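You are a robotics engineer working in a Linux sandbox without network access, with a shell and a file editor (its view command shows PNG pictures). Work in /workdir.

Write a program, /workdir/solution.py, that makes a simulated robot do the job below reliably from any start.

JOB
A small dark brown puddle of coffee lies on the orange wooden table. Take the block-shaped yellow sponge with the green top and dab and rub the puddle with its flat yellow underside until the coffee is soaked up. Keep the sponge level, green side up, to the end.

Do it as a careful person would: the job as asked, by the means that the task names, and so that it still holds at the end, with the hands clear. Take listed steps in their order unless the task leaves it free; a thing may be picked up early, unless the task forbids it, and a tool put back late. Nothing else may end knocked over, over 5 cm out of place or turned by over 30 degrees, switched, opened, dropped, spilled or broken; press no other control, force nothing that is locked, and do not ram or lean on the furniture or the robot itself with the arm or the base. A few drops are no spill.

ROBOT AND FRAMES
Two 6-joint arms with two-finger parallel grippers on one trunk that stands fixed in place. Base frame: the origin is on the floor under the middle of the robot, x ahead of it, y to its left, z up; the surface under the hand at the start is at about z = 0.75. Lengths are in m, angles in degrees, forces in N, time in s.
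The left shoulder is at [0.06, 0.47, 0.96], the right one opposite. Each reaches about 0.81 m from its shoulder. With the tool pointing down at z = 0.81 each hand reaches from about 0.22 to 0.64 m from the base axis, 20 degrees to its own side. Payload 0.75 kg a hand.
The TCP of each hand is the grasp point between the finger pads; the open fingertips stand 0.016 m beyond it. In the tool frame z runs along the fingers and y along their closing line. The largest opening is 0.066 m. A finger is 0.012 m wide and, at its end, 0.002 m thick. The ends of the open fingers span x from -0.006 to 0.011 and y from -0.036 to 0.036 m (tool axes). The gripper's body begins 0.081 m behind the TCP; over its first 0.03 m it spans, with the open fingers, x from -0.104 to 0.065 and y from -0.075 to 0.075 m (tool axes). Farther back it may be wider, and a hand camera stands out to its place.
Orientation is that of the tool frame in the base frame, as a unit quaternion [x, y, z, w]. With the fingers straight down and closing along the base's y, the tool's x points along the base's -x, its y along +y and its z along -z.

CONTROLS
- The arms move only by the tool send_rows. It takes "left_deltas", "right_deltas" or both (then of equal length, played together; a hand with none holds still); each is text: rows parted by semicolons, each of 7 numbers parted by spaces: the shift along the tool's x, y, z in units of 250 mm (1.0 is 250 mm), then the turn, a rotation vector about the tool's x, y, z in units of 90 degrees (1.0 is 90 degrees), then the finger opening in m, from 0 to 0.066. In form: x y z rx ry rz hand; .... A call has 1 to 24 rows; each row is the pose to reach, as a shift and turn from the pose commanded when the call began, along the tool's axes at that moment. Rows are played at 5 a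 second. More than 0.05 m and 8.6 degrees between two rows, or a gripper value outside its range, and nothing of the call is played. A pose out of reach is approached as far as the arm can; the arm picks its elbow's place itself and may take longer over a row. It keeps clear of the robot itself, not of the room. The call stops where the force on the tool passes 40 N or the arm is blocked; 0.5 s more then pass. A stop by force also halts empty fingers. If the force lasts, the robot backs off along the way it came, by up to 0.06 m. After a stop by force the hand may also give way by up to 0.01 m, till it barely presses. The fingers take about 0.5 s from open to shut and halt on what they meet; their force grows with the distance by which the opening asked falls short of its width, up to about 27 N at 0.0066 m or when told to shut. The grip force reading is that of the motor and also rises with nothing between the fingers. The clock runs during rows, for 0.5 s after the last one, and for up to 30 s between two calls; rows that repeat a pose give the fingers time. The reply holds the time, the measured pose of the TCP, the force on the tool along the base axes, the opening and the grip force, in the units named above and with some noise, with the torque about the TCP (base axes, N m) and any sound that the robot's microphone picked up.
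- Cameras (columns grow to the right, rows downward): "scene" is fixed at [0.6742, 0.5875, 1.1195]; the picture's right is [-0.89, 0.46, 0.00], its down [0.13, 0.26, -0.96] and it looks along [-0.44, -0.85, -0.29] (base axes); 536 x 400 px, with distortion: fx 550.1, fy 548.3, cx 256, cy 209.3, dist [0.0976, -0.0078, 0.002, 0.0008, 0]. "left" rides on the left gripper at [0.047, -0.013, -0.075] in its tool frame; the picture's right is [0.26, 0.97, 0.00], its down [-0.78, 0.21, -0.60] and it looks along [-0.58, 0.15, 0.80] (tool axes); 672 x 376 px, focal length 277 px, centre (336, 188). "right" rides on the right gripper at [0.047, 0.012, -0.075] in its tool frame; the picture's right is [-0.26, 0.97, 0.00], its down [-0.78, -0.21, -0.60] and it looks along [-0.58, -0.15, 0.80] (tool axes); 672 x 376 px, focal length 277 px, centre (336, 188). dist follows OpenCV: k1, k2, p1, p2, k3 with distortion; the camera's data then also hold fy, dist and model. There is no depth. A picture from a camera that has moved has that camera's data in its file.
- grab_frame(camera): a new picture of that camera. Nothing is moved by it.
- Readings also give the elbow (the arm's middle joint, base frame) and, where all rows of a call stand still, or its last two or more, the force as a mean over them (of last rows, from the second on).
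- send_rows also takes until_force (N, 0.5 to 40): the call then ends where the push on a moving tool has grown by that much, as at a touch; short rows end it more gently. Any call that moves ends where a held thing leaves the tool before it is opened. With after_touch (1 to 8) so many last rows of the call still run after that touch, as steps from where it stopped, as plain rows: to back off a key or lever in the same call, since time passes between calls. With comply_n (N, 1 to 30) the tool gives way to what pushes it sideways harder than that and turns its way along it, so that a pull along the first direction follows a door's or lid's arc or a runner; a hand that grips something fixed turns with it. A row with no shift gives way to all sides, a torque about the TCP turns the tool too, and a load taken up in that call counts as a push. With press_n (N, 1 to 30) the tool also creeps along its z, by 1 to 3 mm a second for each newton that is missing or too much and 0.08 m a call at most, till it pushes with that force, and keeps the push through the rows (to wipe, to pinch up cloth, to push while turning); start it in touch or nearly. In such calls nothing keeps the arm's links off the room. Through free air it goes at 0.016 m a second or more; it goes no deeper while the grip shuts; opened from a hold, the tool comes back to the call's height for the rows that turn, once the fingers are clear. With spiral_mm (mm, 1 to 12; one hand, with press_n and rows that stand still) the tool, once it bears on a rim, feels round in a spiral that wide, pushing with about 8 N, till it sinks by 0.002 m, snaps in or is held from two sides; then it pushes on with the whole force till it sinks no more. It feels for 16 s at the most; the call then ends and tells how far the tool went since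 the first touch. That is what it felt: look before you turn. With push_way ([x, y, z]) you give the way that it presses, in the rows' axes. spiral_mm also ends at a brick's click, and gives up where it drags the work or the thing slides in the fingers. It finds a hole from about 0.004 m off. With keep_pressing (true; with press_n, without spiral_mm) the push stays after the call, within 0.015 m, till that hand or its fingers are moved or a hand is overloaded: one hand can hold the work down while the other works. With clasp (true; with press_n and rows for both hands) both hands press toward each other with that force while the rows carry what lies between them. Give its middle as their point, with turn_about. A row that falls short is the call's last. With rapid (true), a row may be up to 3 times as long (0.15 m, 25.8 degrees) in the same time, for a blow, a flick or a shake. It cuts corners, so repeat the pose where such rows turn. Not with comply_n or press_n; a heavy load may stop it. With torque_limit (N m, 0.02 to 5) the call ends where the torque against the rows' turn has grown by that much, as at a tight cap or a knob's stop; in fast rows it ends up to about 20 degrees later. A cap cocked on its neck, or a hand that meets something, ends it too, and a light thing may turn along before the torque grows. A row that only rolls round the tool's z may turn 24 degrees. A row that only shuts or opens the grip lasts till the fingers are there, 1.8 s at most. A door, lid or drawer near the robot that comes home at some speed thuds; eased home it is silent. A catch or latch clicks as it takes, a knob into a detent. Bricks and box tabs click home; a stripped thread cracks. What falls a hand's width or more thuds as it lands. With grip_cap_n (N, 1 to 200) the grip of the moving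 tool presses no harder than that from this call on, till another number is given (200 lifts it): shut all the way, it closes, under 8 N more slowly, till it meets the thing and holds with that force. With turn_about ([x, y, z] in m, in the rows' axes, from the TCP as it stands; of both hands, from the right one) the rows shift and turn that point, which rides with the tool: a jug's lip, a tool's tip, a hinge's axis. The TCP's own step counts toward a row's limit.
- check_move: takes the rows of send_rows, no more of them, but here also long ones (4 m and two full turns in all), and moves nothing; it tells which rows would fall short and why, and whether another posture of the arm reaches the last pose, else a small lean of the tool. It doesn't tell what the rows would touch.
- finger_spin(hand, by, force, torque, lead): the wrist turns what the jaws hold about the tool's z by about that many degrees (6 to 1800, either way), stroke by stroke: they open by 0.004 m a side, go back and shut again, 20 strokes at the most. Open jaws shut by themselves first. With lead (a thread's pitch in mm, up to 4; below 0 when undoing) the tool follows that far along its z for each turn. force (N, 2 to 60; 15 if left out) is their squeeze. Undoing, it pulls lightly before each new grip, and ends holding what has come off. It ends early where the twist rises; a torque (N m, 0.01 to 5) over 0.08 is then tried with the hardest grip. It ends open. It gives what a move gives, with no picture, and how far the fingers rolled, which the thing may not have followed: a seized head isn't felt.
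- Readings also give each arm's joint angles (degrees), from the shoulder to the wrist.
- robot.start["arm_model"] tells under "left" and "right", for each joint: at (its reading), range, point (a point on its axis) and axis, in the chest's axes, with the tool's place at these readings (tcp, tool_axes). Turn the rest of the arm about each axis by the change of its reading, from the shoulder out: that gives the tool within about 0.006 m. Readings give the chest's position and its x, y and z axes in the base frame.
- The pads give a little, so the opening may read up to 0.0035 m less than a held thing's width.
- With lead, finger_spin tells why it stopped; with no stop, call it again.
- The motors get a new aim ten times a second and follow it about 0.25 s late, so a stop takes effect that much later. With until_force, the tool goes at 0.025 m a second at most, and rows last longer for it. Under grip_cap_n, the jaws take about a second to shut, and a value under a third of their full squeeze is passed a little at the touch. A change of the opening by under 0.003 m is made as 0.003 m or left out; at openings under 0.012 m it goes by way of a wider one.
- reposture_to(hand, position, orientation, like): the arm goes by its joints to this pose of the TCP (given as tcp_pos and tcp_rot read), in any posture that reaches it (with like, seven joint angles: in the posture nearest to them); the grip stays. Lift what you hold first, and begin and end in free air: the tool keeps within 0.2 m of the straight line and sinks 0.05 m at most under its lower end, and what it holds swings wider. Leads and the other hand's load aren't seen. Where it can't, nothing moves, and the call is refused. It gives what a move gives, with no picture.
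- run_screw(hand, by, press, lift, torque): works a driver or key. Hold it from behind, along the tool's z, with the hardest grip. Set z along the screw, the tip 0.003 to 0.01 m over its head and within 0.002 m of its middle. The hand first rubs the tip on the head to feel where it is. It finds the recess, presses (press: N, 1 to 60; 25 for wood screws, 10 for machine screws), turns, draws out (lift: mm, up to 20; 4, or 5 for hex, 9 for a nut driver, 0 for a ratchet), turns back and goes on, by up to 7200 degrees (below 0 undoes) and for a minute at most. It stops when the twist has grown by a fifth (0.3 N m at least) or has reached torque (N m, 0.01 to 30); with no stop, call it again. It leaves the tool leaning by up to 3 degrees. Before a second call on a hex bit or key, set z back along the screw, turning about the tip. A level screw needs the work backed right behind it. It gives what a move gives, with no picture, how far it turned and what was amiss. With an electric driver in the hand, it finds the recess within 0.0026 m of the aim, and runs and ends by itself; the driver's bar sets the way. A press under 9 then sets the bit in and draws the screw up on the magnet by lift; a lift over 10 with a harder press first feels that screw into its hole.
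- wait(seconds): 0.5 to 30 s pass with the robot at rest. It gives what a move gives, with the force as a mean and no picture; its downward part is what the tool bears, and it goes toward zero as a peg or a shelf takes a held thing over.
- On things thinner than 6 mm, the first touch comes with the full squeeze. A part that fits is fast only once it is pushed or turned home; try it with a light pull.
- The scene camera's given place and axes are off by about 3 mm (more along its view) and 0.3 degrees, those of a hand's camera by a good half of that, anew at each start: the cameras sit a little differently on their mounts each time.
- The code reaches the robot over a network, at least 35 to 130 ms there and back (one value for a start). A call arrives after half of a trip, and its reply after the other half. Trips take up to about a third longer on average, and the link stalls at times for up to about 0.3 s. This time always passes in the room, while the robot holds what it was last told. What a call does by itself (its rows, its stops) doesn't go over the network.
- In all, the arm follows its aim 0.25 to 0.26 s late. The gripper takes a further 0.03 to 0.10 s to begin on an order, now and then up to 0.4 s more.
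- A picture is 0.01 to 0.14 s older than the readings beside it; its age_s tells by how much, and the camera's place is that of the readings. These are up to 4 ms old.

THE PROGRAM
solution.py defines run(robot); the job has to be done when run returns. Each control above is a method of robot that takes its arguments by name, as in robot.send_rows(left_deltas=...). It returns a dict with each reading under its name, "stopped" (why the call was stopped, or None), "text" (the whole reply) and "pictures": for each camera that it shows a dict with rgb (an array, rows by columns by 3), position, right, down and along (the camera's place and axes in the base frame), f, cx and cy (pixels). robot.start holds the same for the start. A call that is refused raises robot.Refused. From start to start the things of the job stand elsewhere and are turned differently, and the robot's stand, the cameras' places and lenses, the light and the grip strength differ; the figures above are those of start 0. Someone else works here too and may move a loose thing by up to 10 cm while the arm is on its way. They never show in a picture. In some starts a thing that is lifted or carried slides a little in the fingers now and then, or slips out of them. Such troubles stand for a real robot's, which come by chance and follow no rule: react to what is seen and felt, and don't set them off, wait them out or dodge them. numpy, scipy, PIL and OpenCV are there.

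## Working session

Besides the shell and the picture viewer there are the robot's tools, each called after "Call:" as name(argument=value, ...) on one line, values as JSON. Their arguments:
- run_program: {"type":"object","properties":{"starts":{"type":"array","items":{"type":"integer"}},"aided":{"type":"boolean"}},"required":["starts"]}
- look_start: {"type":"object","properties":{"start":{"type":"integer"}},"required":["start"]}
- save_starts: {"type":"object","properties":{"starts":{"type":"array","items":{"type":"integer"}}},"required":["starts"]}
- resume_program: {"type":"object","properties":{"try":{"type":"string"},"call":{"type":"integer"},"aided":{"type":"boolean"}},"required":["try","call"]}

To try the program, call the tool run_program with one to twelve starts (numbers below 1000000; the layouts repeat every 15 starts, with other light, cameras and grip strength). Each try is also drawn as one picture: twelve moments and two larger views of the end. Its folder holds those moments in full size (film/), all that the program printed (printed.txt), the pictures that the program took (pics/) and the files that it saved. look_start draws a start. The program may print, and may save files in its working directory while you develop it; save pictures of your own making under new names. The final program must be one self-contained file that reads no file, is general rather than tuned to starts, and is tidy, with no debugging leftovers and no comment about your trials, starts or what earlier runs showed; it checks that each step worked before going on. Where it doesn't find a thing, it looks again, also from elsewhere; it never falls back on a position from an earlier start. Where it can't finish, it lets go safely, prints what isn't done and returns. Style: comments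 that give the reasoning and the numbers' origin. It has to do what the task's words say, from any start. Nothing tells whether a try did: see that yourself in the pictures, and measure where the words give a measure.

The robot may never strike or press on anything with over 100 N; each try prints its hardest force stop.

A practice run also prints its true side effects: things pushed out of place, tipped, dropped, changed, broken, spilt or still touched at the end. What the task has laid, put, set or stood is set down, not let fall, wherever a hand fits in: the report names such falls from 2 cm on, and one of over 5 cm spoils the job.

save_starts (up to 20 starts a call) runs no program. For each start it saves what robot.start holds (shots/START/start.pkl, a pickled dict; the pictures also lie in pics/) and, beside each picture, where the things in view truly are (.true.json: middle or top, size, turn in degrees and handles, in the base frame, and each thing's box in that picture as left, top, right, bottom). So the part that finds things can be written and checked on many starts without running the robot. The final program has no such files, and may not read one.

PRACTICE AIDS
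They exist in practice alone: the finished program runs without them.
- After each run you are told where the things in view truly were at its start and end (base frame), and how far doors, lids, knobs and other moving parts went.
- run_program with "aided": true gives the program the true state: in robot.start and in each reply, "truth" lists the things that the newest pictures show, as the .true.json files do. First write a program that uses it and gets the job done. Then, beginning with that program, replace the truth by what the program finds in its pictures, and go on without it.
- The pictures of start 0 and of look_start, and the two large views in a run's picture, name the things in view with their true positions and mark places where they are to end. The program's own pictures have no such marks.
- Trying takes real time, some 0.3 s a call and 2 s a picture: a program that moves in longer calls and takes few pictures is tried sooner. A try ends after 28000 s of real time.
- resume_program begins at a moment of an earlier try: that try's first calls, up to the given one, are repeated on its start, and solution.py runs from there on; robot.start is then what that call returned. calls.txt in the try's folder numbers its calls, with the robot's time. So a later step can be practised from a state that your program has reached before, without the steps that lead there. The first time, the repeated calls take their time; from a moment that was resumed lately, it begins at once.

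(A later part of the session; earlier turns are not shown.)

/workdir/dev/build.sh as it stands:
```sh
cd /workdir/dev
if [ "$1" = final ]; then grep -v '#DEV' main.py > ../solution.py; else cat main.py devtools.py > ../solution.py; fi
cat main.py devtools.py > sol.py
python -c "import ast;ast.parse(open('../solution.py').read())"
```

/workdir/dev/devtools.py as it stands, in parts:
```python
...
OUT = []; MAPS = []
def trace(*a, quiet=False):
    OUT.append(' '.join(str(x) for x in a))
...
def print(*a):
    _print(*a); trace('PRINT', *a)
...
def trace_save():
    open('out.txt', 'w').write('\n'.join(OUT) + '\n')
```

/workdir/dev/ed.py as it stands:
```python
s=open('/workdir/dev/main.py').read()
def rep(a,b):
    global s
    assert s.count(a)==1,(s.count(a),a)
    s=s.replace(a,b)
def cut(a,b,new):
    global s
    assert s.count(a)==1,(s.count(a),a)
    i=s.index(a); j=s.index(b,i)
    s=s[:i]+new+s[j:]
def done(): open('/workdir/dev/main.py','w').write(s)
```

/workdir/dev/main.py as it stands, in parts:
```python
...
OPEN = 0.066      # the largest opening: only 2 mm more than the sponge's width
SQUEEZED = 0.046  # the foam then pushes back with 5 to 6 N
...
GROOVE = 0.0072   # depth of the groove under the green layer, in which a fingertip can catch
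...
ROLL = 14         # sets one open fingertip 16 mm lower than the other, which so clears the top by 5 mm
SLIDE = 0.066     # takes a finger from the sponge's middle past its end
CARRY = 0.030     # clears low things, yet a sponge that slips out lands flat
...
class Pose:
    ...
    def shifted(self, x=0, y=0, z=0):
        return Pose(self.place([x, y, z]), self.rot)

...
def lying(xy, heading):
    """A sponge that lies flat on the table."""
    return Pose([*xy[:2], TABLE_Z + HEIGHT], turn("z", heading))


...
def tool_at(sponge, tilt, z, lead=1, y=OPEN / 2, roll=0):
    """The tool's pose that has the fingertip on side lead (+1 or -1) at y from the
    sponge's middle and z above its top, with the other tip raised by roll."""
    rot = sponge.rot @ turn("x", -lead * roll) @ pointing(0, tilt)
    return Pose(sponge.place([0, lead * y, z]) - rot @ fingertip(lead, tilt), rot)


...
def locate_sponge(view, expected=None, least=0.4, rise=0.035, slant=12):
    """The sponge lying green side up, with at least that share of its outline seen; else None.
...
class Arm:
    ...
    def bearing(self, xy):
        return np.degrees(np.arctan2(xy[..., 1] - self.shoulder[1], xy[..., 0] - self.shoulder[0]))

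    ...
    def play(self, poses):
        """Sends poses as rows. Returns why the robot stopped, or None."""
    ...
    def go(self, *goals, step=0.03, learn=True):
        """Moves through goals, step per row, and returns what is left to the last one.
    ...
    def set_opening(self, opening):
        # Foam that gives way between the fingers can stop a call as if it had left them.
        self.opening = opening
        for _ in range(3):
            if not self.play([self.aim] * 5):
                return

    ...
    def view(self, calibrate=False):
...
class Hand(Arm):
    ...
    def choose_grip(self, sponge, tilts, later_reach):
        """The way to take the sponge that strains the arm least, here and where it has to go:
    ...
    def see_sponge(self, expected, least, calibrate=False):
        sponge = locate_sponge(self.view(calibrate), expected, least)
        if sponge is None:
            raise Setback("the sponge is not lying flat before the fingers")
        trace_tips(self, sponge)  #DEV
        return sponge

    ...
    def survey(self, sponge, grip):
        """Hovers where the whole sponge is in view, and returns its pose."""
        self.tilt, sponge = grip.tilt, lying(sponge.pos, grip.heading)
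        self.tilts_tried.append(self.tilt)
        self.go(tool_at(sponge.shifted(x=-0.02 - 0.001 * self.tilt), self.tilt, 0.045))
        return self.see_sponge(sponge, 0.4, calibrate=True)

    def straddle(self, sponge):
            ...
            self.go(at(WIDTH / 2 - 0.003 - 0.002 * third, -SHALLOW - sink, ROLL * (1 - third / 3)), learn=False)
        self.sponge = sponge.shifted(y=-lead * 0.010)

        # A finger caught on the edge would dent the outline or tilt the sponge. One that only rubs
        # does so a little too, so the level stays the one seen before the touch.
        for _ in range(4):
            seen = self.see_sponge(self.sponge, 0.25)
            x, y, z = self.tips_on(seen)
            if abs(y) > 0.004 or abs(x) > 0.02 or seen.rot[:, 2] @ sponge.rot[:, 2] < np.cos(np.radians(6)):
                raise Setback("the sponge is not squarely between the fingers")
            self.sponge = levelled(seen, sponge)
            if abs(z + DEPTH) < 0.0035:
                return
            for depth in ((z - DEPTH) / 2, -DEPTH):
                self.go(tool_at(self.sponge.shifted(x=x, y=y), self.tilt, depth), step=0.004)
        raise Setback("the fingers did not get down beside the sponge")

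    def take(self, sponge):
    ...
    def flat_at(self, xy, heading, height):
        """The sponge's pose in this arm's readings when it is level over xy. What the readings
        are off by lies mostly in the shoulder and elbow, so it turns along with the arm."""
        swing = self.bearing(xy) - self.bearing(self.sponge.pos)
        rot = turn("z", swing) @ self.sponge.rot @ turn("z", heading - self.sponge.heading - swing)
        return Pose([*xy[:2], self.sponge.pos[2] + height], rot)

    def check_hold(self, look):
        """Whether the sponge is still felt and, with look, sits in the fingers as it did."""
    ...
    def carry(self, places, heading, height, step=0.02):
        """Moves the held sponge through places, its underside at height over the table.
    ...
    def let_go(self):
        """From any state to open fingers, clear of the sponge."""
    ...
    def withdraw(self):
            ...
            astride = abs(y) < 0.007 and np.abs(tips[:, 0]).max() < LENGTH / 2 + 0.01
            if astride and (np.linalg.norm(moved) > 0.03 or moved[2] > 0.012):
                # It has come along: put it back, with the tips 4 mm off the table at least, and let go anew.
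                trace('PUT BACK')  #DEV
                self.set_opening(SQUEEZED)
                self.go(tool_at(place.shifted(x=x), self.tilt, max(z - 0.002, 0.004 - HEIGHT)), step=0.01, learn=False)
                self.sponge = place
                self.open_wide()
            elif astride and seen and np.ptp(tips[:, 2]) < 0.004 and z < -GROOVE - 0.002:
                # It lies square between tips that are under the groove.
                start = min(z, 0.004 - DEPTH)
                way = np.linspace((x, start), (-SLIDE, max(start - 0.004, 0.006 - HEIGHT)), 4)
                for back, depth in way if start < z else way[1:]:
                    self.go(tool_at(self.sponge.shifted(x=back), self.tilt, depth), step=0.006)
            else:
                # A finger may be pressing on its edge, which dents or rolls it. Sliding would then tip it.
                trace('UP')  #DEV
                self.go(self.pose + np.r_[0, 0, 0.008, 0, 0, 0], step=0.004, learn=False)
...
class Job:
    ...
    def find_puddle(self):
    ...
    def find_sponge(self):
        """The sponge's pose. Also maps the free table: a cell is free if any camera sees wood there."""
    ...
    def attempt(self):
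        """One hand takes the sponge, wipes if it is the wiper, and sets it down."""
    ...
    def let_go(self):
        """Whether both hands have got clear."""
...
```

```bash
cd /workdir/dev; python - <<'E'
from ed import *; import ed
rep('''            elif astride and seen and np.ptp(tips[:, 2]) < 0.004 and z < -GROOVE - 0.002:
''','''            elif astride and seen and abs(y) < CENTRED and np.ptp(tips[:, 2]) < 0.003 and z < -GROOVE - 0.002:
''')
rep('''            if abs(y) > 0.004 or abs(x) > 0.02 or''','''            if abs(y) > CENTRED or abs(x) > 0.02 or''')
rep('''SLIDE = 0.066 ''','''CENTRED = 0.002   # farther off the sponge's middle, an open finger bears on its top
SLIDE = 0.066 ''')
ed.done()
E
cat > e14.py <<'E'

def run(robot):
    """Catches and slips made on purpose, to try the way out."""
    job = Job(robot)
    rng = np.random.default_rng(int(robot.start['left_tcp_pos'][0] * 1e4))
    try:
        job.find_puddle()
        while not job.dry: job.attempt()
        hand = job.wiper
        sponge = None
        for k in range(16):
            try:
                sponge = sponge or job.find_sponge()
                sponge = hand.survey(sponge, hand.choose_grip(sponge, (20, 25), lambda t: 0))
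                if k % 2:
                    off, depth = rng.choice([-1, 1]) * rng.uniform(0.001, 0.005), rng.uniform(0.012, 0.02)
                    for z in (0.02, 0.01, 0.004):
                        hand.go(tool_at(sponge.shifted(y=off), hand.tilt, z))
                    sponge = hand.see_sponge(sponge, 0.25)
                    hand.go(tool_at(sponge.shifted(y=off), hand.tilt, 0.002))
                    hand.sponge = sponge; spot = sponge.pos[:2]
                    hand.go(tool_at(sponge.shifted(y=off), hand.tilt, -depth), step=0.004, learn=False)
                    n0 = len(OUT); what = f'catch {off * 1000:.1f} {depth * 1000:.0f}'
                else:
                    hand.take(sponge)
                    spot, height = np.array([0.42, 0.06]) + rng.uniform(-0.03, 0.03, 2), rng.uniform(0.012, 0.024)
                    hand.carry([spot], None, CARRY)
                    hand.go(hand.flat_at(spot, hand.bearing(spot), height) @ hand.hold, step=0.01)
                    n0 = len(OUT)
                    hand.opening = OPEN; hand.play([hand.aim] * 3)
                    if k % 4: hand.go(hand.pose + np.r_[rng.uniform(-0.005, 0.005, 2), 0, 0, 0, 0], learn=False)
                    hand.set_opening(SQUEEZED)
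                    try:
                        hand.check_hold(True); why = 'held'
                    except Setback as e:
                        why = str(e)[11:19]
                    what = f'slip{k % 4} {height * 1000:.0f} {why}'
                ok = job.let_go()
                T = [l for l in OUT[n0:] if l.startswith('  TIPS')]
                slant = max(round(np.degrees(np.arccos(min(1, np.array(l.split(' n [')[1].strip(']').split(), float) @ sponge.rot[:, 2])))) for l in T)
                acts = ''.join('P' if 'PUT' in l else 'U' if l == 'UP' else '?' if 'located None' in l else '.' if 'TIPS' in l else '' for l in OUT[n0:])
                end = locate_sponge(hand.view(), None, 0.3)
                trace('CYCLE', what, ok, acts, 'slant', slant, 'drag', end and round(np.linalg.norm(end.pos[:2] - spot) * 1000), T[0].split('rel')[0])
                sponge = end and lying(end.pos, end.heading)
            except Setback as why:
                print('Setback', why)
                job.let_go(); sponge = None
    except Impasse as why:
        print(why)
    finally:
        trace_save()
E
cat main.py devtools.py e14.py > ../solution.py; python -c "import ast;ast.parse(open('../solution.py').read())"
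```

```text
(no output)
```

Call:
run_program(starts=[27,30,35,28])

```text
start 27: the program ran to its end; ended at 654 s after 573 calls; force stops 0; side effects: none; picture: runs/023_start27/film.png
truly, at the start (base frame, m): sponge middle [0.32, -0.197, 0.766]; cleaning dish middle [0.39, -0.38, 0.763], turned 180.0 degrees; pliers middle [0.422, -0.53, 0.758], turned -100.0 degrees; toothbrush middle [0.33, -0.53, 0.758], turned -85.0 degrees; front right bare motor middle [0.662, -0.134, 0.771], turned to -0.0 degrees (shut 0.0, open 360.0); front left bare motor middle [0.713, -0.292, 0.771], turned to 0.0 degrees (shut 0.0, open 360.0); bare quadcopter middle [0.765, -0.188, 0.78], turned -162.0 degrees; third head strap link middle [0.72, 0.06, 0.762], turned to -0.0 degrees (shut -60.0, open 60.0)
truly, at the end (base frame, m): sponge middle [0.412, 0.039, 0.766]; cleaning dish middle [0.39, -0.38, 0.763], turned 180.0 degrees; front right bare motor middle [0.662, -0.134, 0.771], turned to -0.0 degrees (shut 0.0, open 360.0); third head strap link middle [0.72, 0.06, 0.762], turned to -0.0 degrees (shut -60.0, open 60.0); second head strap link middle [0.733, 0.031, 0.762], turned to -0.0 degrees (shut -60.0, open 60.0); fourth head strap link middle [0.741, 0.086, 0.762], turned to -0.0 degrees (shut -60.0, open 60.0); toothbrush middle [0.33, -0.53, 0.758], turned -85.0 degrees; first head strap link middle [0.759, 0.016, 0.762], turned to -0.0 degrees (shut -60.0, open 60.0); spiral cable wrap middle [0.758, 0.048, 0.756], turned 112.0 degrees; pliers middle [0.422, -0.53, 0.758], turned -100.0 degrees; fifth head strap link middle [0.776, 0.093, 0.762], turned to -0.0 degrees (shut -60.0, open 60.0); sixth head strap link middle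 [0.808, 0.088, 0.762], turned to -0.0 degrees (shut -60.0, open 60.0); rear right bare motor middle [0.804, -0.088, 0.771], turned to -0.0 degrees (shut 0.0, open 360.0); bare quadcopter middle [0.765, -0.188, 0.78], turned -162.0 degrees
truly, parts that move: front right bare motor turns from 0 (shut) to 360 (open) degrees: -0 at the start, -0 to -0 on the way, -0 at the end; front left bare motor turns from 0 (shut) to 360 (open) degrees: 0 at the start, 0 to 0 on the way, 0 at the end; third head strap link turns from -60 (shut) to 60 (open) degrees: -0 at the start, -0 to -0 on the way, -0 at the end; fourth head strap link turns from -60 (shut) to 60 (open) degrees: -0 at the start, -0 to -0 on the way, -0 at the end; second head strap link turns from -60 (shut) to 60 (open) degrees: -0 at the start, -0 to -0 on the way, -0 at the end; first head strap link turns from -60 (shut) to 60 (open) degrees: -0 at the start, -0 to -0 on the way, -0 at the end; fifth head strap link turns from -60 (shut) to 60 (open) degrees: -0 at the start, -0 to -0 on the way, -0 at the end; sixth head strap link turns from -60 (shut) to 60 (open) degrees: -0 at the start, -0 to -0 on the way, -0 at the end

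start 30: the program ran to its end; ended at 438 s after 349 calls; force stops 0; side effects: sponge tipped; picture: runs/023_start30/film.png
truly, at the start (base frame, m): sponge middle [0.526, -0.132, 0.766]; cleaning dish middle [0.39, -0.33, 0.763], turned -180.0 degrees; pliers middle [0.422, -0.48, 0.758], turned -100.0 degrees; front right bare motor middle [0.662, -0.084, 0.771], turned to -0.0 degrees (shut 0.0, open 360.0); toothbrush middle [0.33, -0.48, 0.758], turned -85.0 degrees; front left bare motor middle [0.713, -0.242, 0.771], turned to 0.0 degrees (shut 0.0, open 360.0); bare quadcopter middle [0.766, -0.138, 0.78], turned -162.0 degrees
truly, at the end (base frame, m): sponge middle [0.295, 0.096, 0.766]; cleaning dish middle [0.39, -0.33, 0.763], turned -180.0 degrees; toothbrush middle [0.33, -0.48, 0.758], turned -85.0 degrees; pliers middle [0.422, -0.48, 0.758], turned -100.0 degrees
truly, parts that move: front right bare motor turns from 0 (shut) to 360 (open) degrees: -0 at the start, -0 to -0 on the way, -0 at the end; front left bare motor turns from 0 (shut) to 360 (open) degrees: 0 at the start, 0 to 0 on the way, 0 at the end; third head strap link turns from -60 (shut) to 60 (open) degrees: -0 at the start, -0 to -0 on the way, -0 at the end; second head strap link turns from -60 (shut) to 60 (open) degrees: -0 at the start, -0 to -0 on the way, -0 at the end; fourth head strap link turns from -60 (shut) to 60 (open) degrees: -0 at the start, -0 to -0 on the way, -0 at the end; first head strap link turns from -60 (shut) to 60 (open) degrees: -0 at the start, -0 to -0 on the way, -0 at the end; fifth head strap link turns from -60 (shut) to 60 (open) degrees: -0 at the start, -0 to -0 on the way, -0 at the end; sixth head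 strap link turns from -60 (shut) to 60 (open) degrees: -0 at the start, -0 to -0 on the way, -0 at the end
Letting go again: the sponge clings to the fingers
Letting go again: the sponge clings to the fingers
Letting go again: the sponge clings to the fingers
the sponge was not found lying green side up

start 35: the program ran to its end; ended at 610 s after 572 calls; force stops 0; side effects: none; picture: runs/023_start35/film.png
truly, at the start (base frame, m): sponge middle [0.323, -0.173, 0.766]; cleaning dish middle [0.39, -0.38, 0.763], turned 180.0 degrees; pliers middle [0.422, -0.53, 0.758], turned -100.0 degrees; toothbrush middle [0.33, -0.53, 0.758], turned -85.0 degrees; front left bare motor middle [0.713, -0.292, 0.771], turned to 0.0 degrees (shut 0.0, open 360.0); bare quadcopter middle [0.765, -0.188, 0.78], turned -162.0 degrees; third head strap link middle [0.72, 0.06, 0.762], turned to -0.0 degrees (shut -60.0, open 60.0)
truly, at the end (base frame, m): sponge middle [0.453, 0.083, 0.766]; cleaning dish middle [0.39, -0.38, 0.763], turned 180.0 degrees; third head strap link middle [0.72, 0.06, 0.762], turned to -0.0 degrees (shut -60.0, open 60.0); second head strap link middle [0.733, 0.031, 0.762], turned to -0.0 degrees (shut -60.0, open 60.0); fourth head strap link middle [0.741, 0.086, 0.762], turned to -0.0 degrees (shut -60.0, open 60.0); front right bare motor middle [0.662, -0.134, 0.771], turned to -0.0 degrees (shut 0.0, open 360.0); spiral cable wrap middle [0.758, 0.048, 0.756], turned 112.0 degrees; first head strap link middle [0.759, 0.016, 0.762], turned to -0.0 degrees (shut -60.0, open 60.0); fifth head strap link middle [0.776, 0.093, 0.762], turned to -0.0 degrees (shut -60.0, open 60.0); toothbrush middle [0.33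, -0.53, 0.758], turned -85.0 degrees; sixth head strap link middle [0.808, 0.088, 0.762], turned to -0.0 degrees (shut -60.0, open 60.0); seventh head strap link middle [0.838, 0.098, 0.761], turned to -0.0 degrees (shut -60.0, open 60.0); rear right bare motor middle [0.804, -0.088, 0.771], turned to -0.0 degrees (shut 0.0, open 360.0); bare quadcopter middle [0.765, -0.188, 0.78], turned -162.0 degrees; eighth head strap link middle [0.872, 0.129, 0.762], turned to -0.0 degrees (shut -60.0, open 60.0)
truly, parts that move: front left bare motor turns from 0 (shut) to 360 (open) degrees: 0 at the start, 0 to 0 on the way, 0 at the end; third head strap link turns from -60 (shut) to 60 (open) degrees: -0 at the start, -0 to -0 on the way, -0 at the end; fourth head strap link turns from -60 (shut) to 60 (open) degrees: -0 at the start, -0 to -0 on the way, -0 at the end; second head strap link turns from -60 (shut) to 60 (open) degrees: -0 at the start, -0 to -0 on the way, -0 at the end; fifth head strap link turns from -60 (shut) to 60 (open) degrees: -0 at the start, -0 to -0 on the way, -0 at the end; first head strap link turns from -60 (shut) to 60 (open) degrees: -0 at the start, -0 to -0 on the way, -0 at the end; front right bare motor turns from 0 (shut) to 360 (open) degrees: -0 at the start, -0 to -0 on the way, -0 at the end; sixth head strap link turns from -60 (shut) to 60 (open) degrees: -0 at the start, -0 to -0 on the way, -0 at the end

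start 28: the program ran to its end; ended at 624 s after 576 calls; force stops 0; side effects: none; picture: runs/023_start28/film.png
truly, at the start (base frame, m): sponge middle [0.401, -0.058, 0.766]; cleaning dish middle [0.34, -0.33, 0.763], turned -180.0 degrees; front right bare motor middle [0.612, -0.084, 0.771], turned to -0.0 degrees (shut 0.0, open 360.0); front left bare motor middle [0.663, -0.242, 0.771], turned to 0.0 degrees (shut 0.0, open 360.0); bare quadcopter middle [0.716, -0.138, 0.78], turned -162.0 degrees
truly, at the end (base frame, m): sponge middle [0.444, 0.063, 0.766]; front right bare motor middle [0.612, -0.084, 0.771], turned to -0.0 degrees (shut 0.0, open 360.0); third head strap link middle [0.67, 0.111, 0.762], turned to -0.0 degrees (shut -60.0, open 60.0); second head strap link middle [0.683, 0.082, 0.762], turned to -0.0 degrees (shut -60.0, open 60.0); cleaning dish middle [0.34, -0.33, 0.763], turned -180.0 degrees; fourth head strap link middle [0.691, 0.137, 0.762], turned to -0.0 degrees (shut -60.0, open 60.0); first head strap link middle [0.709, 0.066, 0.762], turned to -0.0 degrees (shut -60.0, open 60.0); fifth head strap link middle [0.726, 0.143, 0.762], turned to -0.0 degrees (shut -60.0, open 60.0); pliers middle [0.372, -0.48, 0.758], turned -100.0 degrees; sixth head strap link middle [0.758, 0.139, 0.762], turned to -0.0 degrees (shut -60.0, open 60.0); rear right bare motor middle [0.754, -0.037, 0.771], turned to -0.0 degrees (shut 0.0, open 360.0); bare quadcopter middle [0.716, -0.138, 0.78], turned -162.0 degrees; front left bare motor middle [0.663, -0.242, 0.771], turned to 0.0 degrees (shut 0.0, open 360.0); video goggles middle [0.829, 0.072, 0.783], turned -167.0 degrees; goggles power cord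 middle [0.861, 0.062, 0.8]; ninth head strap link middle [0.851, 0.193, 0.761], turned to -0.0 degrees (shut -60.0, open 60.0)
truly, parts that move: front right bare motor turns from 0 (shut) to 360 (open) degrees: -0 at the start, -0 to -0 on the way, -0 at the end; front left bare motor turns from 0 (shut) to 360 (open) degrees: 0 at the start, 0 to 0 on the way, 0 at the end; third head strap link turns from -60 (shut) to 60 (open) degrees: -0 at the start, -0 to -0 on the way, -0 at the end; fourth head strap link turns from -60 (shut) to 60 (open) degrees: -0 at the start, -0 to -0 on the way, -0 at the end; second head strap link turns from -60 (shut) to 60 (open) degrees: -0 at the start, -0 to -0 on the way, -0 at the end; fifth head strap link turns from -60 (shut) to 60 (open) degrees: -0 at the start, -0 to -0 on the way, -0 at the end; first head strap link turns from -60 (shut) to 60 (open) degrees: -0 at the start, -0 to -0 on the way, -0 at the end; sixth head strap link turns from -60 (shut) to 60 (open) degrees: -0 at the start, -0 to -0 on the way, -0 at the end
```

```bash
cd /workdir/dev; sh build.sh; cp main.py main_023.py; grep -h CYCLE ../runs/023_*/out.txt | awk '{k=$2; n[k]++; for(i=1;i<=NF;i++){if($i=="slant")s=$(i+1); if($i=="drag")d=$(i+1)}; if(s>7||d>15||d=="None"||$0~/P[.?]|False/) print substr($0,1,150)} END{for(k in n)print k,n[k]}'; echo; grep "TIPS\|PRINT\|CYCLE\|^UP\|PUT\|None" ../runs/023_start30/out.txt | tac | awk '/CYCLE/{n++} n==2{exit} n==1{print}' | tac | sed 's/ n \[.*//' | tail -n +5 | head -34 | cut -c1-90 | paste - - 
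```

```text
CYCLE slip0 20 has slid True ... slant 2 drag 25   TIPS [ -7.6  34.4 -11.2] [ -6.6 -31.6 -11.2] 
CYCLE slip0 18 has slid True ..P.. slant 2 drag 6   TIPS [ -4.4  34.5 -13.6] [ -4.  -31.4 -11.6] 
CYCLE slip0 16 has slid True .U.U.U.U. slant 22 drag 17   TIPS [ 0.  31.7 -7.5] [ -0.7 -34.3  -7.6] 
CYCLE slip2 18 has slid False .U.U.P.U.U.U.P.U.U.P.U.U.U.P.U.U.P.U.U.P.U.U.U.P.U.U.P.U.U.U slant 21 drag None   TIPS [ 0.3 33.5 -8.7] [  1.7 -32.4  -8
catch 25
slip0 13
slip2 13

  TIPS [ 0.3 33.5 -8.7] [  1.7 -32.4  -8.8] rel [ 0.2 -0.9  1.3]	UP
  TIPS [-2.4 33.2 -5.1] [  0.6 -32.6  -9.8] rel [ 4.1 -0.4  2.6]	UP
  TIPS [-2.5 33.1 -5. ] [  0.5 -32.7  -9.4] rel [ 3.8 -0.2  2.5]	PUT BACK
  TIPS [-1.5 32.4 -6.1] [  2.2 -33.4  -9.4] rel [ 2.9 -0.6  3.2]	UP
  TIPS [-2.1 31.9  1.7] [  1.9 -32.9 -10. ] rel [10.2 -0.6  3.5]	UP
  TIPS [10.3 31.4  5.4] [  2.5 -32.4  -9.7] rel [13.7  7.9 -5.9]	UP
  TIPS [10.  30.6  9.3] [  2.1 -32.1  -9.6] rel [17.3  9.6 -5.5]	PUT BACK
  TIPS [ 3.9 32.4  0. ] [  1.9 -32.8  -9.6] rel [ 8.4 -0.  -1.7]	UP
  TIPS [ 9.  32.   5.1] [  2.  -32.   -9.3] rel [13.   6.  -5.5]	UP
  TIPS [ 9.5 30.9  8.3] [  2.3 -32.1 -10. ] rel [16.5  7.6 -5.2]	PUT BACK
PRINT Letting go again: the sponge clings to the fingers	  TIPS [ 3.6 32.9 -2.3] [  1.8 -32.8  -8.7] rel [ 5.6 -0.2 -1.6]
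UP	  TIPS [ 5.8 32.6  3.3] [  1.7 -32.2  -8.7] rel [10.6  3.4 -3.3]
UP	  TIPS [ 9.1 31.4  8. ] [  2.3 -32.   -9. ] rel [15.2  6.5 -5.1]
UP	  TIPS [ 9.4 31.3  7.9] [  2.5 -32.2  -8.9] rel [15.1  6.6 -5.2]
PUT BACK	  TIPS [ 4.7 32.7  0.6] [  1.5 -32.6  -8.6] rel [ 8.   0.9 -2.7]
UP	  TIPS [ 9.1 31.5  5.2] [  1.9 -32.5  -8.9] rel [12.7  6.5 -5.6]
UP	  TIPS [ 9.7 31.1  7.7] [  2.3 -32.4  -8.7] rel [14.8  7.7 -5.6]
```

```bash
cd /workdir/dev; wc -l main.py; sed -n 1,330p main.py
```

```text
982 main.py
"""Soak up a puddle of coffee with a sponge, keeping the sponge level.

1. Find the puddle. The arm with the nearer shoulder will wipe.
2. Find the sponge. If the wiping arm can't reach it with ease, the other arm
   first sets it on a clear spot between the two.
3. Take the sponge by its long sides, dab and rub, and set it down on a dry spot.
4. Look at the place. If coffee is left, or any step went amiss, let go, look
   afresh and go on from 2.

Lengths are in m, angles in degrees. The hands truly lie some degrees off their
readings, but this changes little over short moves. So close work goes by the
sponge's pose as that hand's own camera sees it, in which the error cancels.
"""
from collections import namedtuple

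import cv2
import numpy as np
from scipy import ndimage
from scipy.optimize import least_squares
from scipy.spatial.transform import Rotation

TABLE_Z = 0.75

# The sponge, as measured in pictures. Its pose is that of the middle of its top,
# with x along its length.
LENGTH, WIDTH, HEIGHT = 0.0944, 0.064, 0.032

OPEN = 0.066      # the largest opening: only 2 mm more than the sponge's width
SQUEEZED = 0.046  # the foam then pushes back with 5 to 6 N
GRIP_FELT = 1.5   # N; empty fingers read under 0.5
DEPTH = 0.022     # fingertips below the sponge's top, which keeps them 10 mm off the table
GROOVE = 0.0072   # depth of the groove under the green layer, in which a fingertip can catch
SHALLOW = 0.011   # past that groove
ROLL = 14         # sets one open fingertip 16 mm lower than the other, which so clears the top by 5 mm
CENTRED = 0.002   # farther off the sponge's middle, an open finger bears on its top
SLIDE = 0.066     # takes a finger from the sponge's middle past its end
CARRY = 0.030     # clears low things, yet a sponge that slips out lands flat
HOP = 0.015       # lift between two dabs
PRESS = 0.005     # the arm yields by about 1.4 N/mm, so this presses with a few newtons

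ARM_LENGTH, WRIST_TO_TIPS = 0.606, 0.216  # from the robot's model; the first is shoulder to wrist
# Toward full stretch the joints' friction reads as ever more force, and comes near the 40 N stop.
EASY_REACH, FAIR_REACH, FULL_REACH = 0.515, 0.545, 0.585
# Leaning the fingers forward along the sponge adds reach. Beyond 35 the gripper's
# body comes down on low things; beyond 25 the wrist straightens out when wiping near by.
FETCH_TILTS, WIPE_TILTS = (0, 10, 20, 28, 35), (0, 10, 20, 25)

ATTEMPTS = 12     # two are needed if nothing goes amiss
ROUNDS = 3        # of wiping


class Setback(Exception):
    """A step did not work; the job can go on after a fresh look."""


class LostTouch(Setback):
    """The robot stopped a move because it lost touch with what it holds."""


class Impasse(Exception):
    """The job cannot go on."""


# ---------------------------------------------------------------- geometry

def turn(axis, degrees):
    return Rotation.from_euler(axis, degrees, degrees=True).as_matrix()


def rotvec(rot):
    return Rotation.from_matrix(rot).as_rotvec()


def wrap(degrees):
    return (degrees + 180) % 360 - 180


def direction(degrees):
    return np.stack([np.cos(np.radians(degrees)), np.sin(np.radians(degrees))], -1)


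def pointing(heading, tilt):
    """Tool axes with the fingers down, but leaning forward along heading by tilt."""
    return turn("z", heading) @ turn("y", -tilt) @ np.diag([-1.0, 1.0, -1.0])


class Pose:
    def __init__(self, pos, rot):
        self.pos, self.rot = np.array(pos, float), rot

    def __matmul__(self, other):
        return Pose(self.place(other.pos), self.rot @ other.rot)

    def __sub__(self, other):
        """Shift and rotation vector (radians) from other to self, in base axes."""
        return np.r_[self.pos - other.pos, rotvec(self.rot @ other.rot.T)]

    def __add__(self, change):
        return Pose(self.pos + change[:3], Rotation.from_rotvec(change[3:]).as_matrix() @ self.rot)

    def inverse(self):
        return Pose(-self.rot.T @ self.pos, self.rot.T)

    def place(self, points):
        return np.asarray(points) @ self.rot.T + self.pos

    def shifted(self, x=0, y=0, z=0):
        return Pose(self.place([x, y, z]), self.rot)

    @property
    def heading(self):
        """Taken from the y axis, which stays level for the sponge and the tool alike."""
        return np.degrees(np.arctan2(-self.rot[0, 1], self.rot[1, 1]))


def lying(xy, heading):
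    """A sponge that lies flat on the table."""
    return Pose([*xy[:2], TABLE_Z + HEIGHT], turn("z", heading))


def levelled(sponge, flat):
    """The sponge's place and heading, with the level of one that is known to lie flat."""
    return Pose(sponge.pos, flat.rot @ turn("z", sponge.heading - flat.heading))


def lie_alike(one, other, distance, degrees):
    return (np.linalg.norm(one.pos[:2] - other.pos[:2]) < distance
            and abs(wrap(2 * (one.heading - other.heading))) / 2 < degrees)


def fingertip(side, tilt):
    """The end of an open finger (tool axes; side 0 is midway between the two). Its edge is
    10 mm wide round x = 0.004, so with a tilt it reaches as deep as its rear corner."""
    return np.array([0.004, side * OPEN / 2, 0.016 + 0.005 * np.tan(np.radians(tilt))])


def tool_at(sponge, tilt, z, lead=1, y=OPEN / 2, roll=0):
    """The tool's pose that has the fingertip on side lead (+1 or -1) at y from the
    sponge's middle and z above its top, with the other tip raised by roll."""
    rot = sponge.rot @ turn("x", -lead * roll) @ pointing(0, tilt)
    return Pose(sponge.place([0, lead * y, z]) - rot @ fingertip(lead, tilt), rot)


# ---------------------------------------------------------------- pictures

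class View:
    """A picture with its camera."""

    def __init__(self, picture, on_hand):
        self.on_hand = on_hand
        self.rgb = np.asarray(picture["rgb"], np.float32)
        self.pos = np.array(picture["position"], float)
        self.axes = np.array([picture[key] for key in ("right", "down", "along")], float)
        self.focal = np.array([picture["f"], picture.get("fy", picture["f"])])
        self.centre = np.array([picture["cx"], picture["cy"]])
        self.dist = np.array(picture.get("dist", np.zeros(5)), float)

    def project(self, points):
        c = (points - self.pos) @ self.axes.T
        depth = np.maximum(c[..., 2], 1e-3)
        x, y = c[..., 0] / depth, c[..., 1] / depth
        k1, k2, p1, p2, k3 = self.dist
        r2 = np.minimum(x * x + y * y, 4.0)  # the polynomial folds back far outside the picture
        gain = 1 + r2 * (k1 + r2 * (k2 + r2 * k3))
        u = x * gain + 2 * p1 * x * y + p2 * (r2 + 2 * x * x)
        v = y * gain + 2 * p2 * x * y + p1 * (r2 + 2 * y * y)
        return np.stack([u, v], -1) * self.focal + self.centre

    def on_plane(self, pixels, z):
        ideal = ((pixels - self.centre) / self.focal).reshape(-1, 1, 2)
        xy = cv2.undistortPoints(ideal, np.eye(3), self.dist)[:, 0]
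        rays = np.c_[xy, np.ones(len(xy))] @ self.axes
        return self.pos + rays * ((z - self.pos[2]) / np.minimum(rays[:, 2], -1e-3))[:, None]


def sample(image, pixels):
    return ndimage.map_coordinates(image, [pixels[..., 1], pixels[..., 0]], order=1, mode="nearest")


def find_edges(image, points, normals, span):
    """The dark-to-bright steps within span px of points, to a fraction of a pixel,
    and whether each is a clear step."""
    t = np.linspace(-span, span, 29)
    profile = sample(image, points[:, None] + normals[:, None] * t[:, None])
    dark, bright = profile[:, :3].mean(1), profile[:, -3:].mean(1)
    share = np.clip((profile - dark[:, None]) / np.maximum(bright - dark, 1)[:, None], 0, 1)
    shift = (0.5 - share.mean(1)) * (t[1] - t[0]) * len(t)
    return points + normals * shift[:, None], bright - dark > 0.2 * (bright + dark + 10)


# The outline of an open finger's end as its camera sees it (tool axes).
FINGER_END = np.array([[0.0128, 0.0353, 0.001], [0.009, 0.033, 0.016],
                       [-0.0013, 0.033, 0.016], [-0.0035, 0.033, 0.001]])


def mount_error(view, tool):
    """How far a hand camera sits from its given place (tool axes), judged by where it
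    shows the open fingers, and the share of their outline that could be made out."""
    starts, ends = (tool.place(np.r_[part, part * [1, -1, 1]]) for part in (FINGER_END[:-1], FINGER_END[1:]))
    along = np.linspace(0.2, 0.8, 8)[:, None, None]
    points = (starts + (ends - starts) * along).reshape(-1, 3)
    sides = (view.project(ends) - view.project(starts)) * np.repeat([-1, 1], 3)[:, None]
    normals = np.tile(sides[:, ::-1] * [1, -1] / np.linalg.norm(sides, axis=1)[:, None], (len(along), 1))
    light = cv2.GaussianBlur(view.rgb.max(2), (0, 0), 0.6)

    # Search 6 mm each way (three times the stated error) for the best contrast, then refine.
    steps = np.linspace(-0.006, 0.006, 17)
    errors = np.stack(np.meshgrid(steps, steps, steps), -1).reshape(-1, 3)
    pixels = view.project(points - (errors @ tool.rot.T)[:, None])
    inner, outer = sample(light, pixels - 2 * normals), sample(light, pixels + 2 * normals)
    error = errors[np.argmax(((outer - inner) / (outer + inner + 10)).mean(1))]
    for _ in range(2):
        edges, clear = find_edges(light, view.project(points - tool.rot @ error), normals, 3.5)

        def residual(e):
            off = ((view.project(points - tool.rot @ e) - edges) * normals).sum(1)
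            return np.r_[off[clear], e / 0.004]

        error = least_squares(residual, error, loss="soft_l1", f_scale=0.5, x_scale=0.001).x
    return error, clear.mean()


# ---------------------------------------------------------------- finding the sponge

def green_layer(corner=0.0075, bevel=0.002):
    """Points round the sponge's green layer; their hull in a picture is its outline."""
    points = []
    for inset, z in ((bevel, 0), (0.3 * bevel, -0.3 * bevel), (0, -bevel), (0, -GROOVE)):
        for quarter, signs in enumerate(((1, 1), (-1, 1), (-1, -1), (1, -1))):
            middle = (np.array([LENGTH, WIDTH]) / 2 - corner) * signs
            rim = middle + (corner - inset) * direction(90 * quarter + np.linspace(0, 90, 6))
            points += [[*xy, z] for xy in rim]
    return np.array(points)


GREEN_LAYER = green_layer()


def green_mask(view):
    r, g, b = cv2.split(cv2.GaussianBlur(view.rgb, (0, 0), 1.0))
    # A colour cast moves red and blue opposite ways, so green is held against their mean:
    # it is 1.2 times that even where the lamp's sheen greys the top. Overexposed wood
    # would pass too, were it not for its full red.
    return ndimage.binary_opening((g > r) & (g > 1.1 * (r + b) / 2 + 4) & (r < 220), np.ones((3, 3)))


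def green_patches(view):
    """For each green patch its outline, and the points of it that are true edges:
    those against the table or the yellow foam, not a finger or the picture's border."""
    mask = green_mask(view).astype(np.uint8)
    slope_y, slope_x = np.gradient(cv2.GaussianBlur(mask.astype(np.float32), (0, 0), 2.0))
    for contour in cv2.findContours(mask, cv2.RETR_EXTERNAL, cv2.CHAIN_APPROX_NONE)[0]:
        if cv2.contourArea(contour) < 250:  # a third of the sponge at 1 m
            continue
        outline = contour[:, 0].astype(float)
        points = outline[((outline > 4) & (outline < np.array(mask.shape[::-1]) - 5)).all(1)][::2]
        normals = -np.c_[sample(slope_x, points), sample(slope_y, points)]
        normals /= np.linalg.norm(normals, axis=1)[:, None] + 1e-9
        edges, clear = find_edges(view.rgb[..., 0], points + normals, normals, 4.0)
        if clear.sum() >= 15:
            yield outline, edges[clear]


def outside_by(view, sponge, pixels):
    """How far pixels lie outside the green layer's outline, and that outline's length."""
    drawn = view.project(sponge.place(GREEN_LAYER))
    hull = drawn[cv2.convexHull(drawn.astype(np.float32), returnPoints=False)[:, 0]]
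    sides = np.roll(hull, -1, 0) - hull
    lengths = np.linalg.norm(sides, axis=1) + 1e-9
    normals = sides[:, ::-1] * [1, -1] / lengths[:, None]
    return (pixels @ normals.T - (hull * normals).sum(1)).max(1), lengths.sum()


def fit_sponge(view, edges, guess):
    """The pose near guess that fits the edges best, and the share of the outline that
    they bear out. Edges that don't fit count against it."""
    # What a guess may be off by: it settles only what the edges leave open. In height and
    # level that is the error of the camera's given place, which is small for the fixed one.
    height, level = (0.02, 5) if view.on_hand else (0.003, 0.5)
    spread = np.r_[0.02, 0.02, height, np.radians([level, level, 10])]
    # Edges are good to 0.5 px, but neighbours share their errors: count 40 at most.
    weight = np.sqrt(min(1, 40 / len(edges))) / 0.5

    def residual(x, soft):
        off = outside_by(view, guess + x * spread, edges)[0]
        return np.r_[weight * off / (1 + (off / soft) ** 2) ** 0.25, x]

    x = np.zeros(6)
    for soft in (2.0, 0.7):
        x = least_squares(residual, x, args=(soft,), max_nfev=30).x
    sponge = guess + x * spread
    off, perimeter = outside_by(view, sponge, edges)
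    fitting = np.abs(off) < max(1.0, perimeter / 600)
    trace('   fit', len(edges), 'miss', np.abs(off).mean().round(2), 'fitting', fitting.mean().round(2), 'perim', round(perimeter), quiet=True)  #DEV
    return sponge, 2.2 * (fitting.sum() - 2 * (~fitting).sum()) / perimeter  # edges lie 2.2 px apart


def locate_sponge(view, expected=None, least=0.4, rise=0.035, slant=12):
    """The sponge lying green side up, with at least that share of its outline seen; else None.
    The limits of rise and slant allow for the arm's readings (6 degrees off, at 0.3 m)."""
    best = None
    for outline, edges in green_patches(view):
        flat = view.on_plane(outline, TABLE_Z + HEIGHT)[:, :2]
        middle, _, angle = cv2.minAreaRect(flat.astype(np.float32))
        # A patch that is partly hidden doesn't tell which way is lengthwise.
        guesses = [lying(middle, angle), lying(middle, angle + 90)]
        for guess in ([expected] if expected else []) + guesses:
            sponge, share = fit_sponge(view, edges, guess)
            level = abs(sponge.pos[2] - TABLE_Z - HEIGHT) < rise and sponge.rot[2, 2] > np.cos(np.radians(slant))
            trace('   cand', sponge.pos, round(sponge.heading, 1), 'share', round(share, 2), level, quiet=True)  #DEV
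            if level and share > least:
                best, least = sponge, share
                if guess is expected:
                    break
    if best and expected and abs(wrap(best.heading - expected.heading)) > 90:
        best = Pose(best.pos, best.rot @ turn("z", 180))
    trace('  located', best and (best.pos, round(best.heading, 1)), 'share', round(least, 2))  #DEV
    return best


# ---------------------------------------------------------------- mapping the table

# A map of the table's top, over all that the arms can work on.
CELL = 0.002
MAP_X, MAP_Y = np.arange(0.15, 0.75, CELL), np.arange(-0.55, 0.55, CELL)
CELLS = np.stack(np.meshgrid(MAP_X, MAP_Y, indexing="ij"), -1)

Surface = namedtuple("Surface", "wet bare")
```

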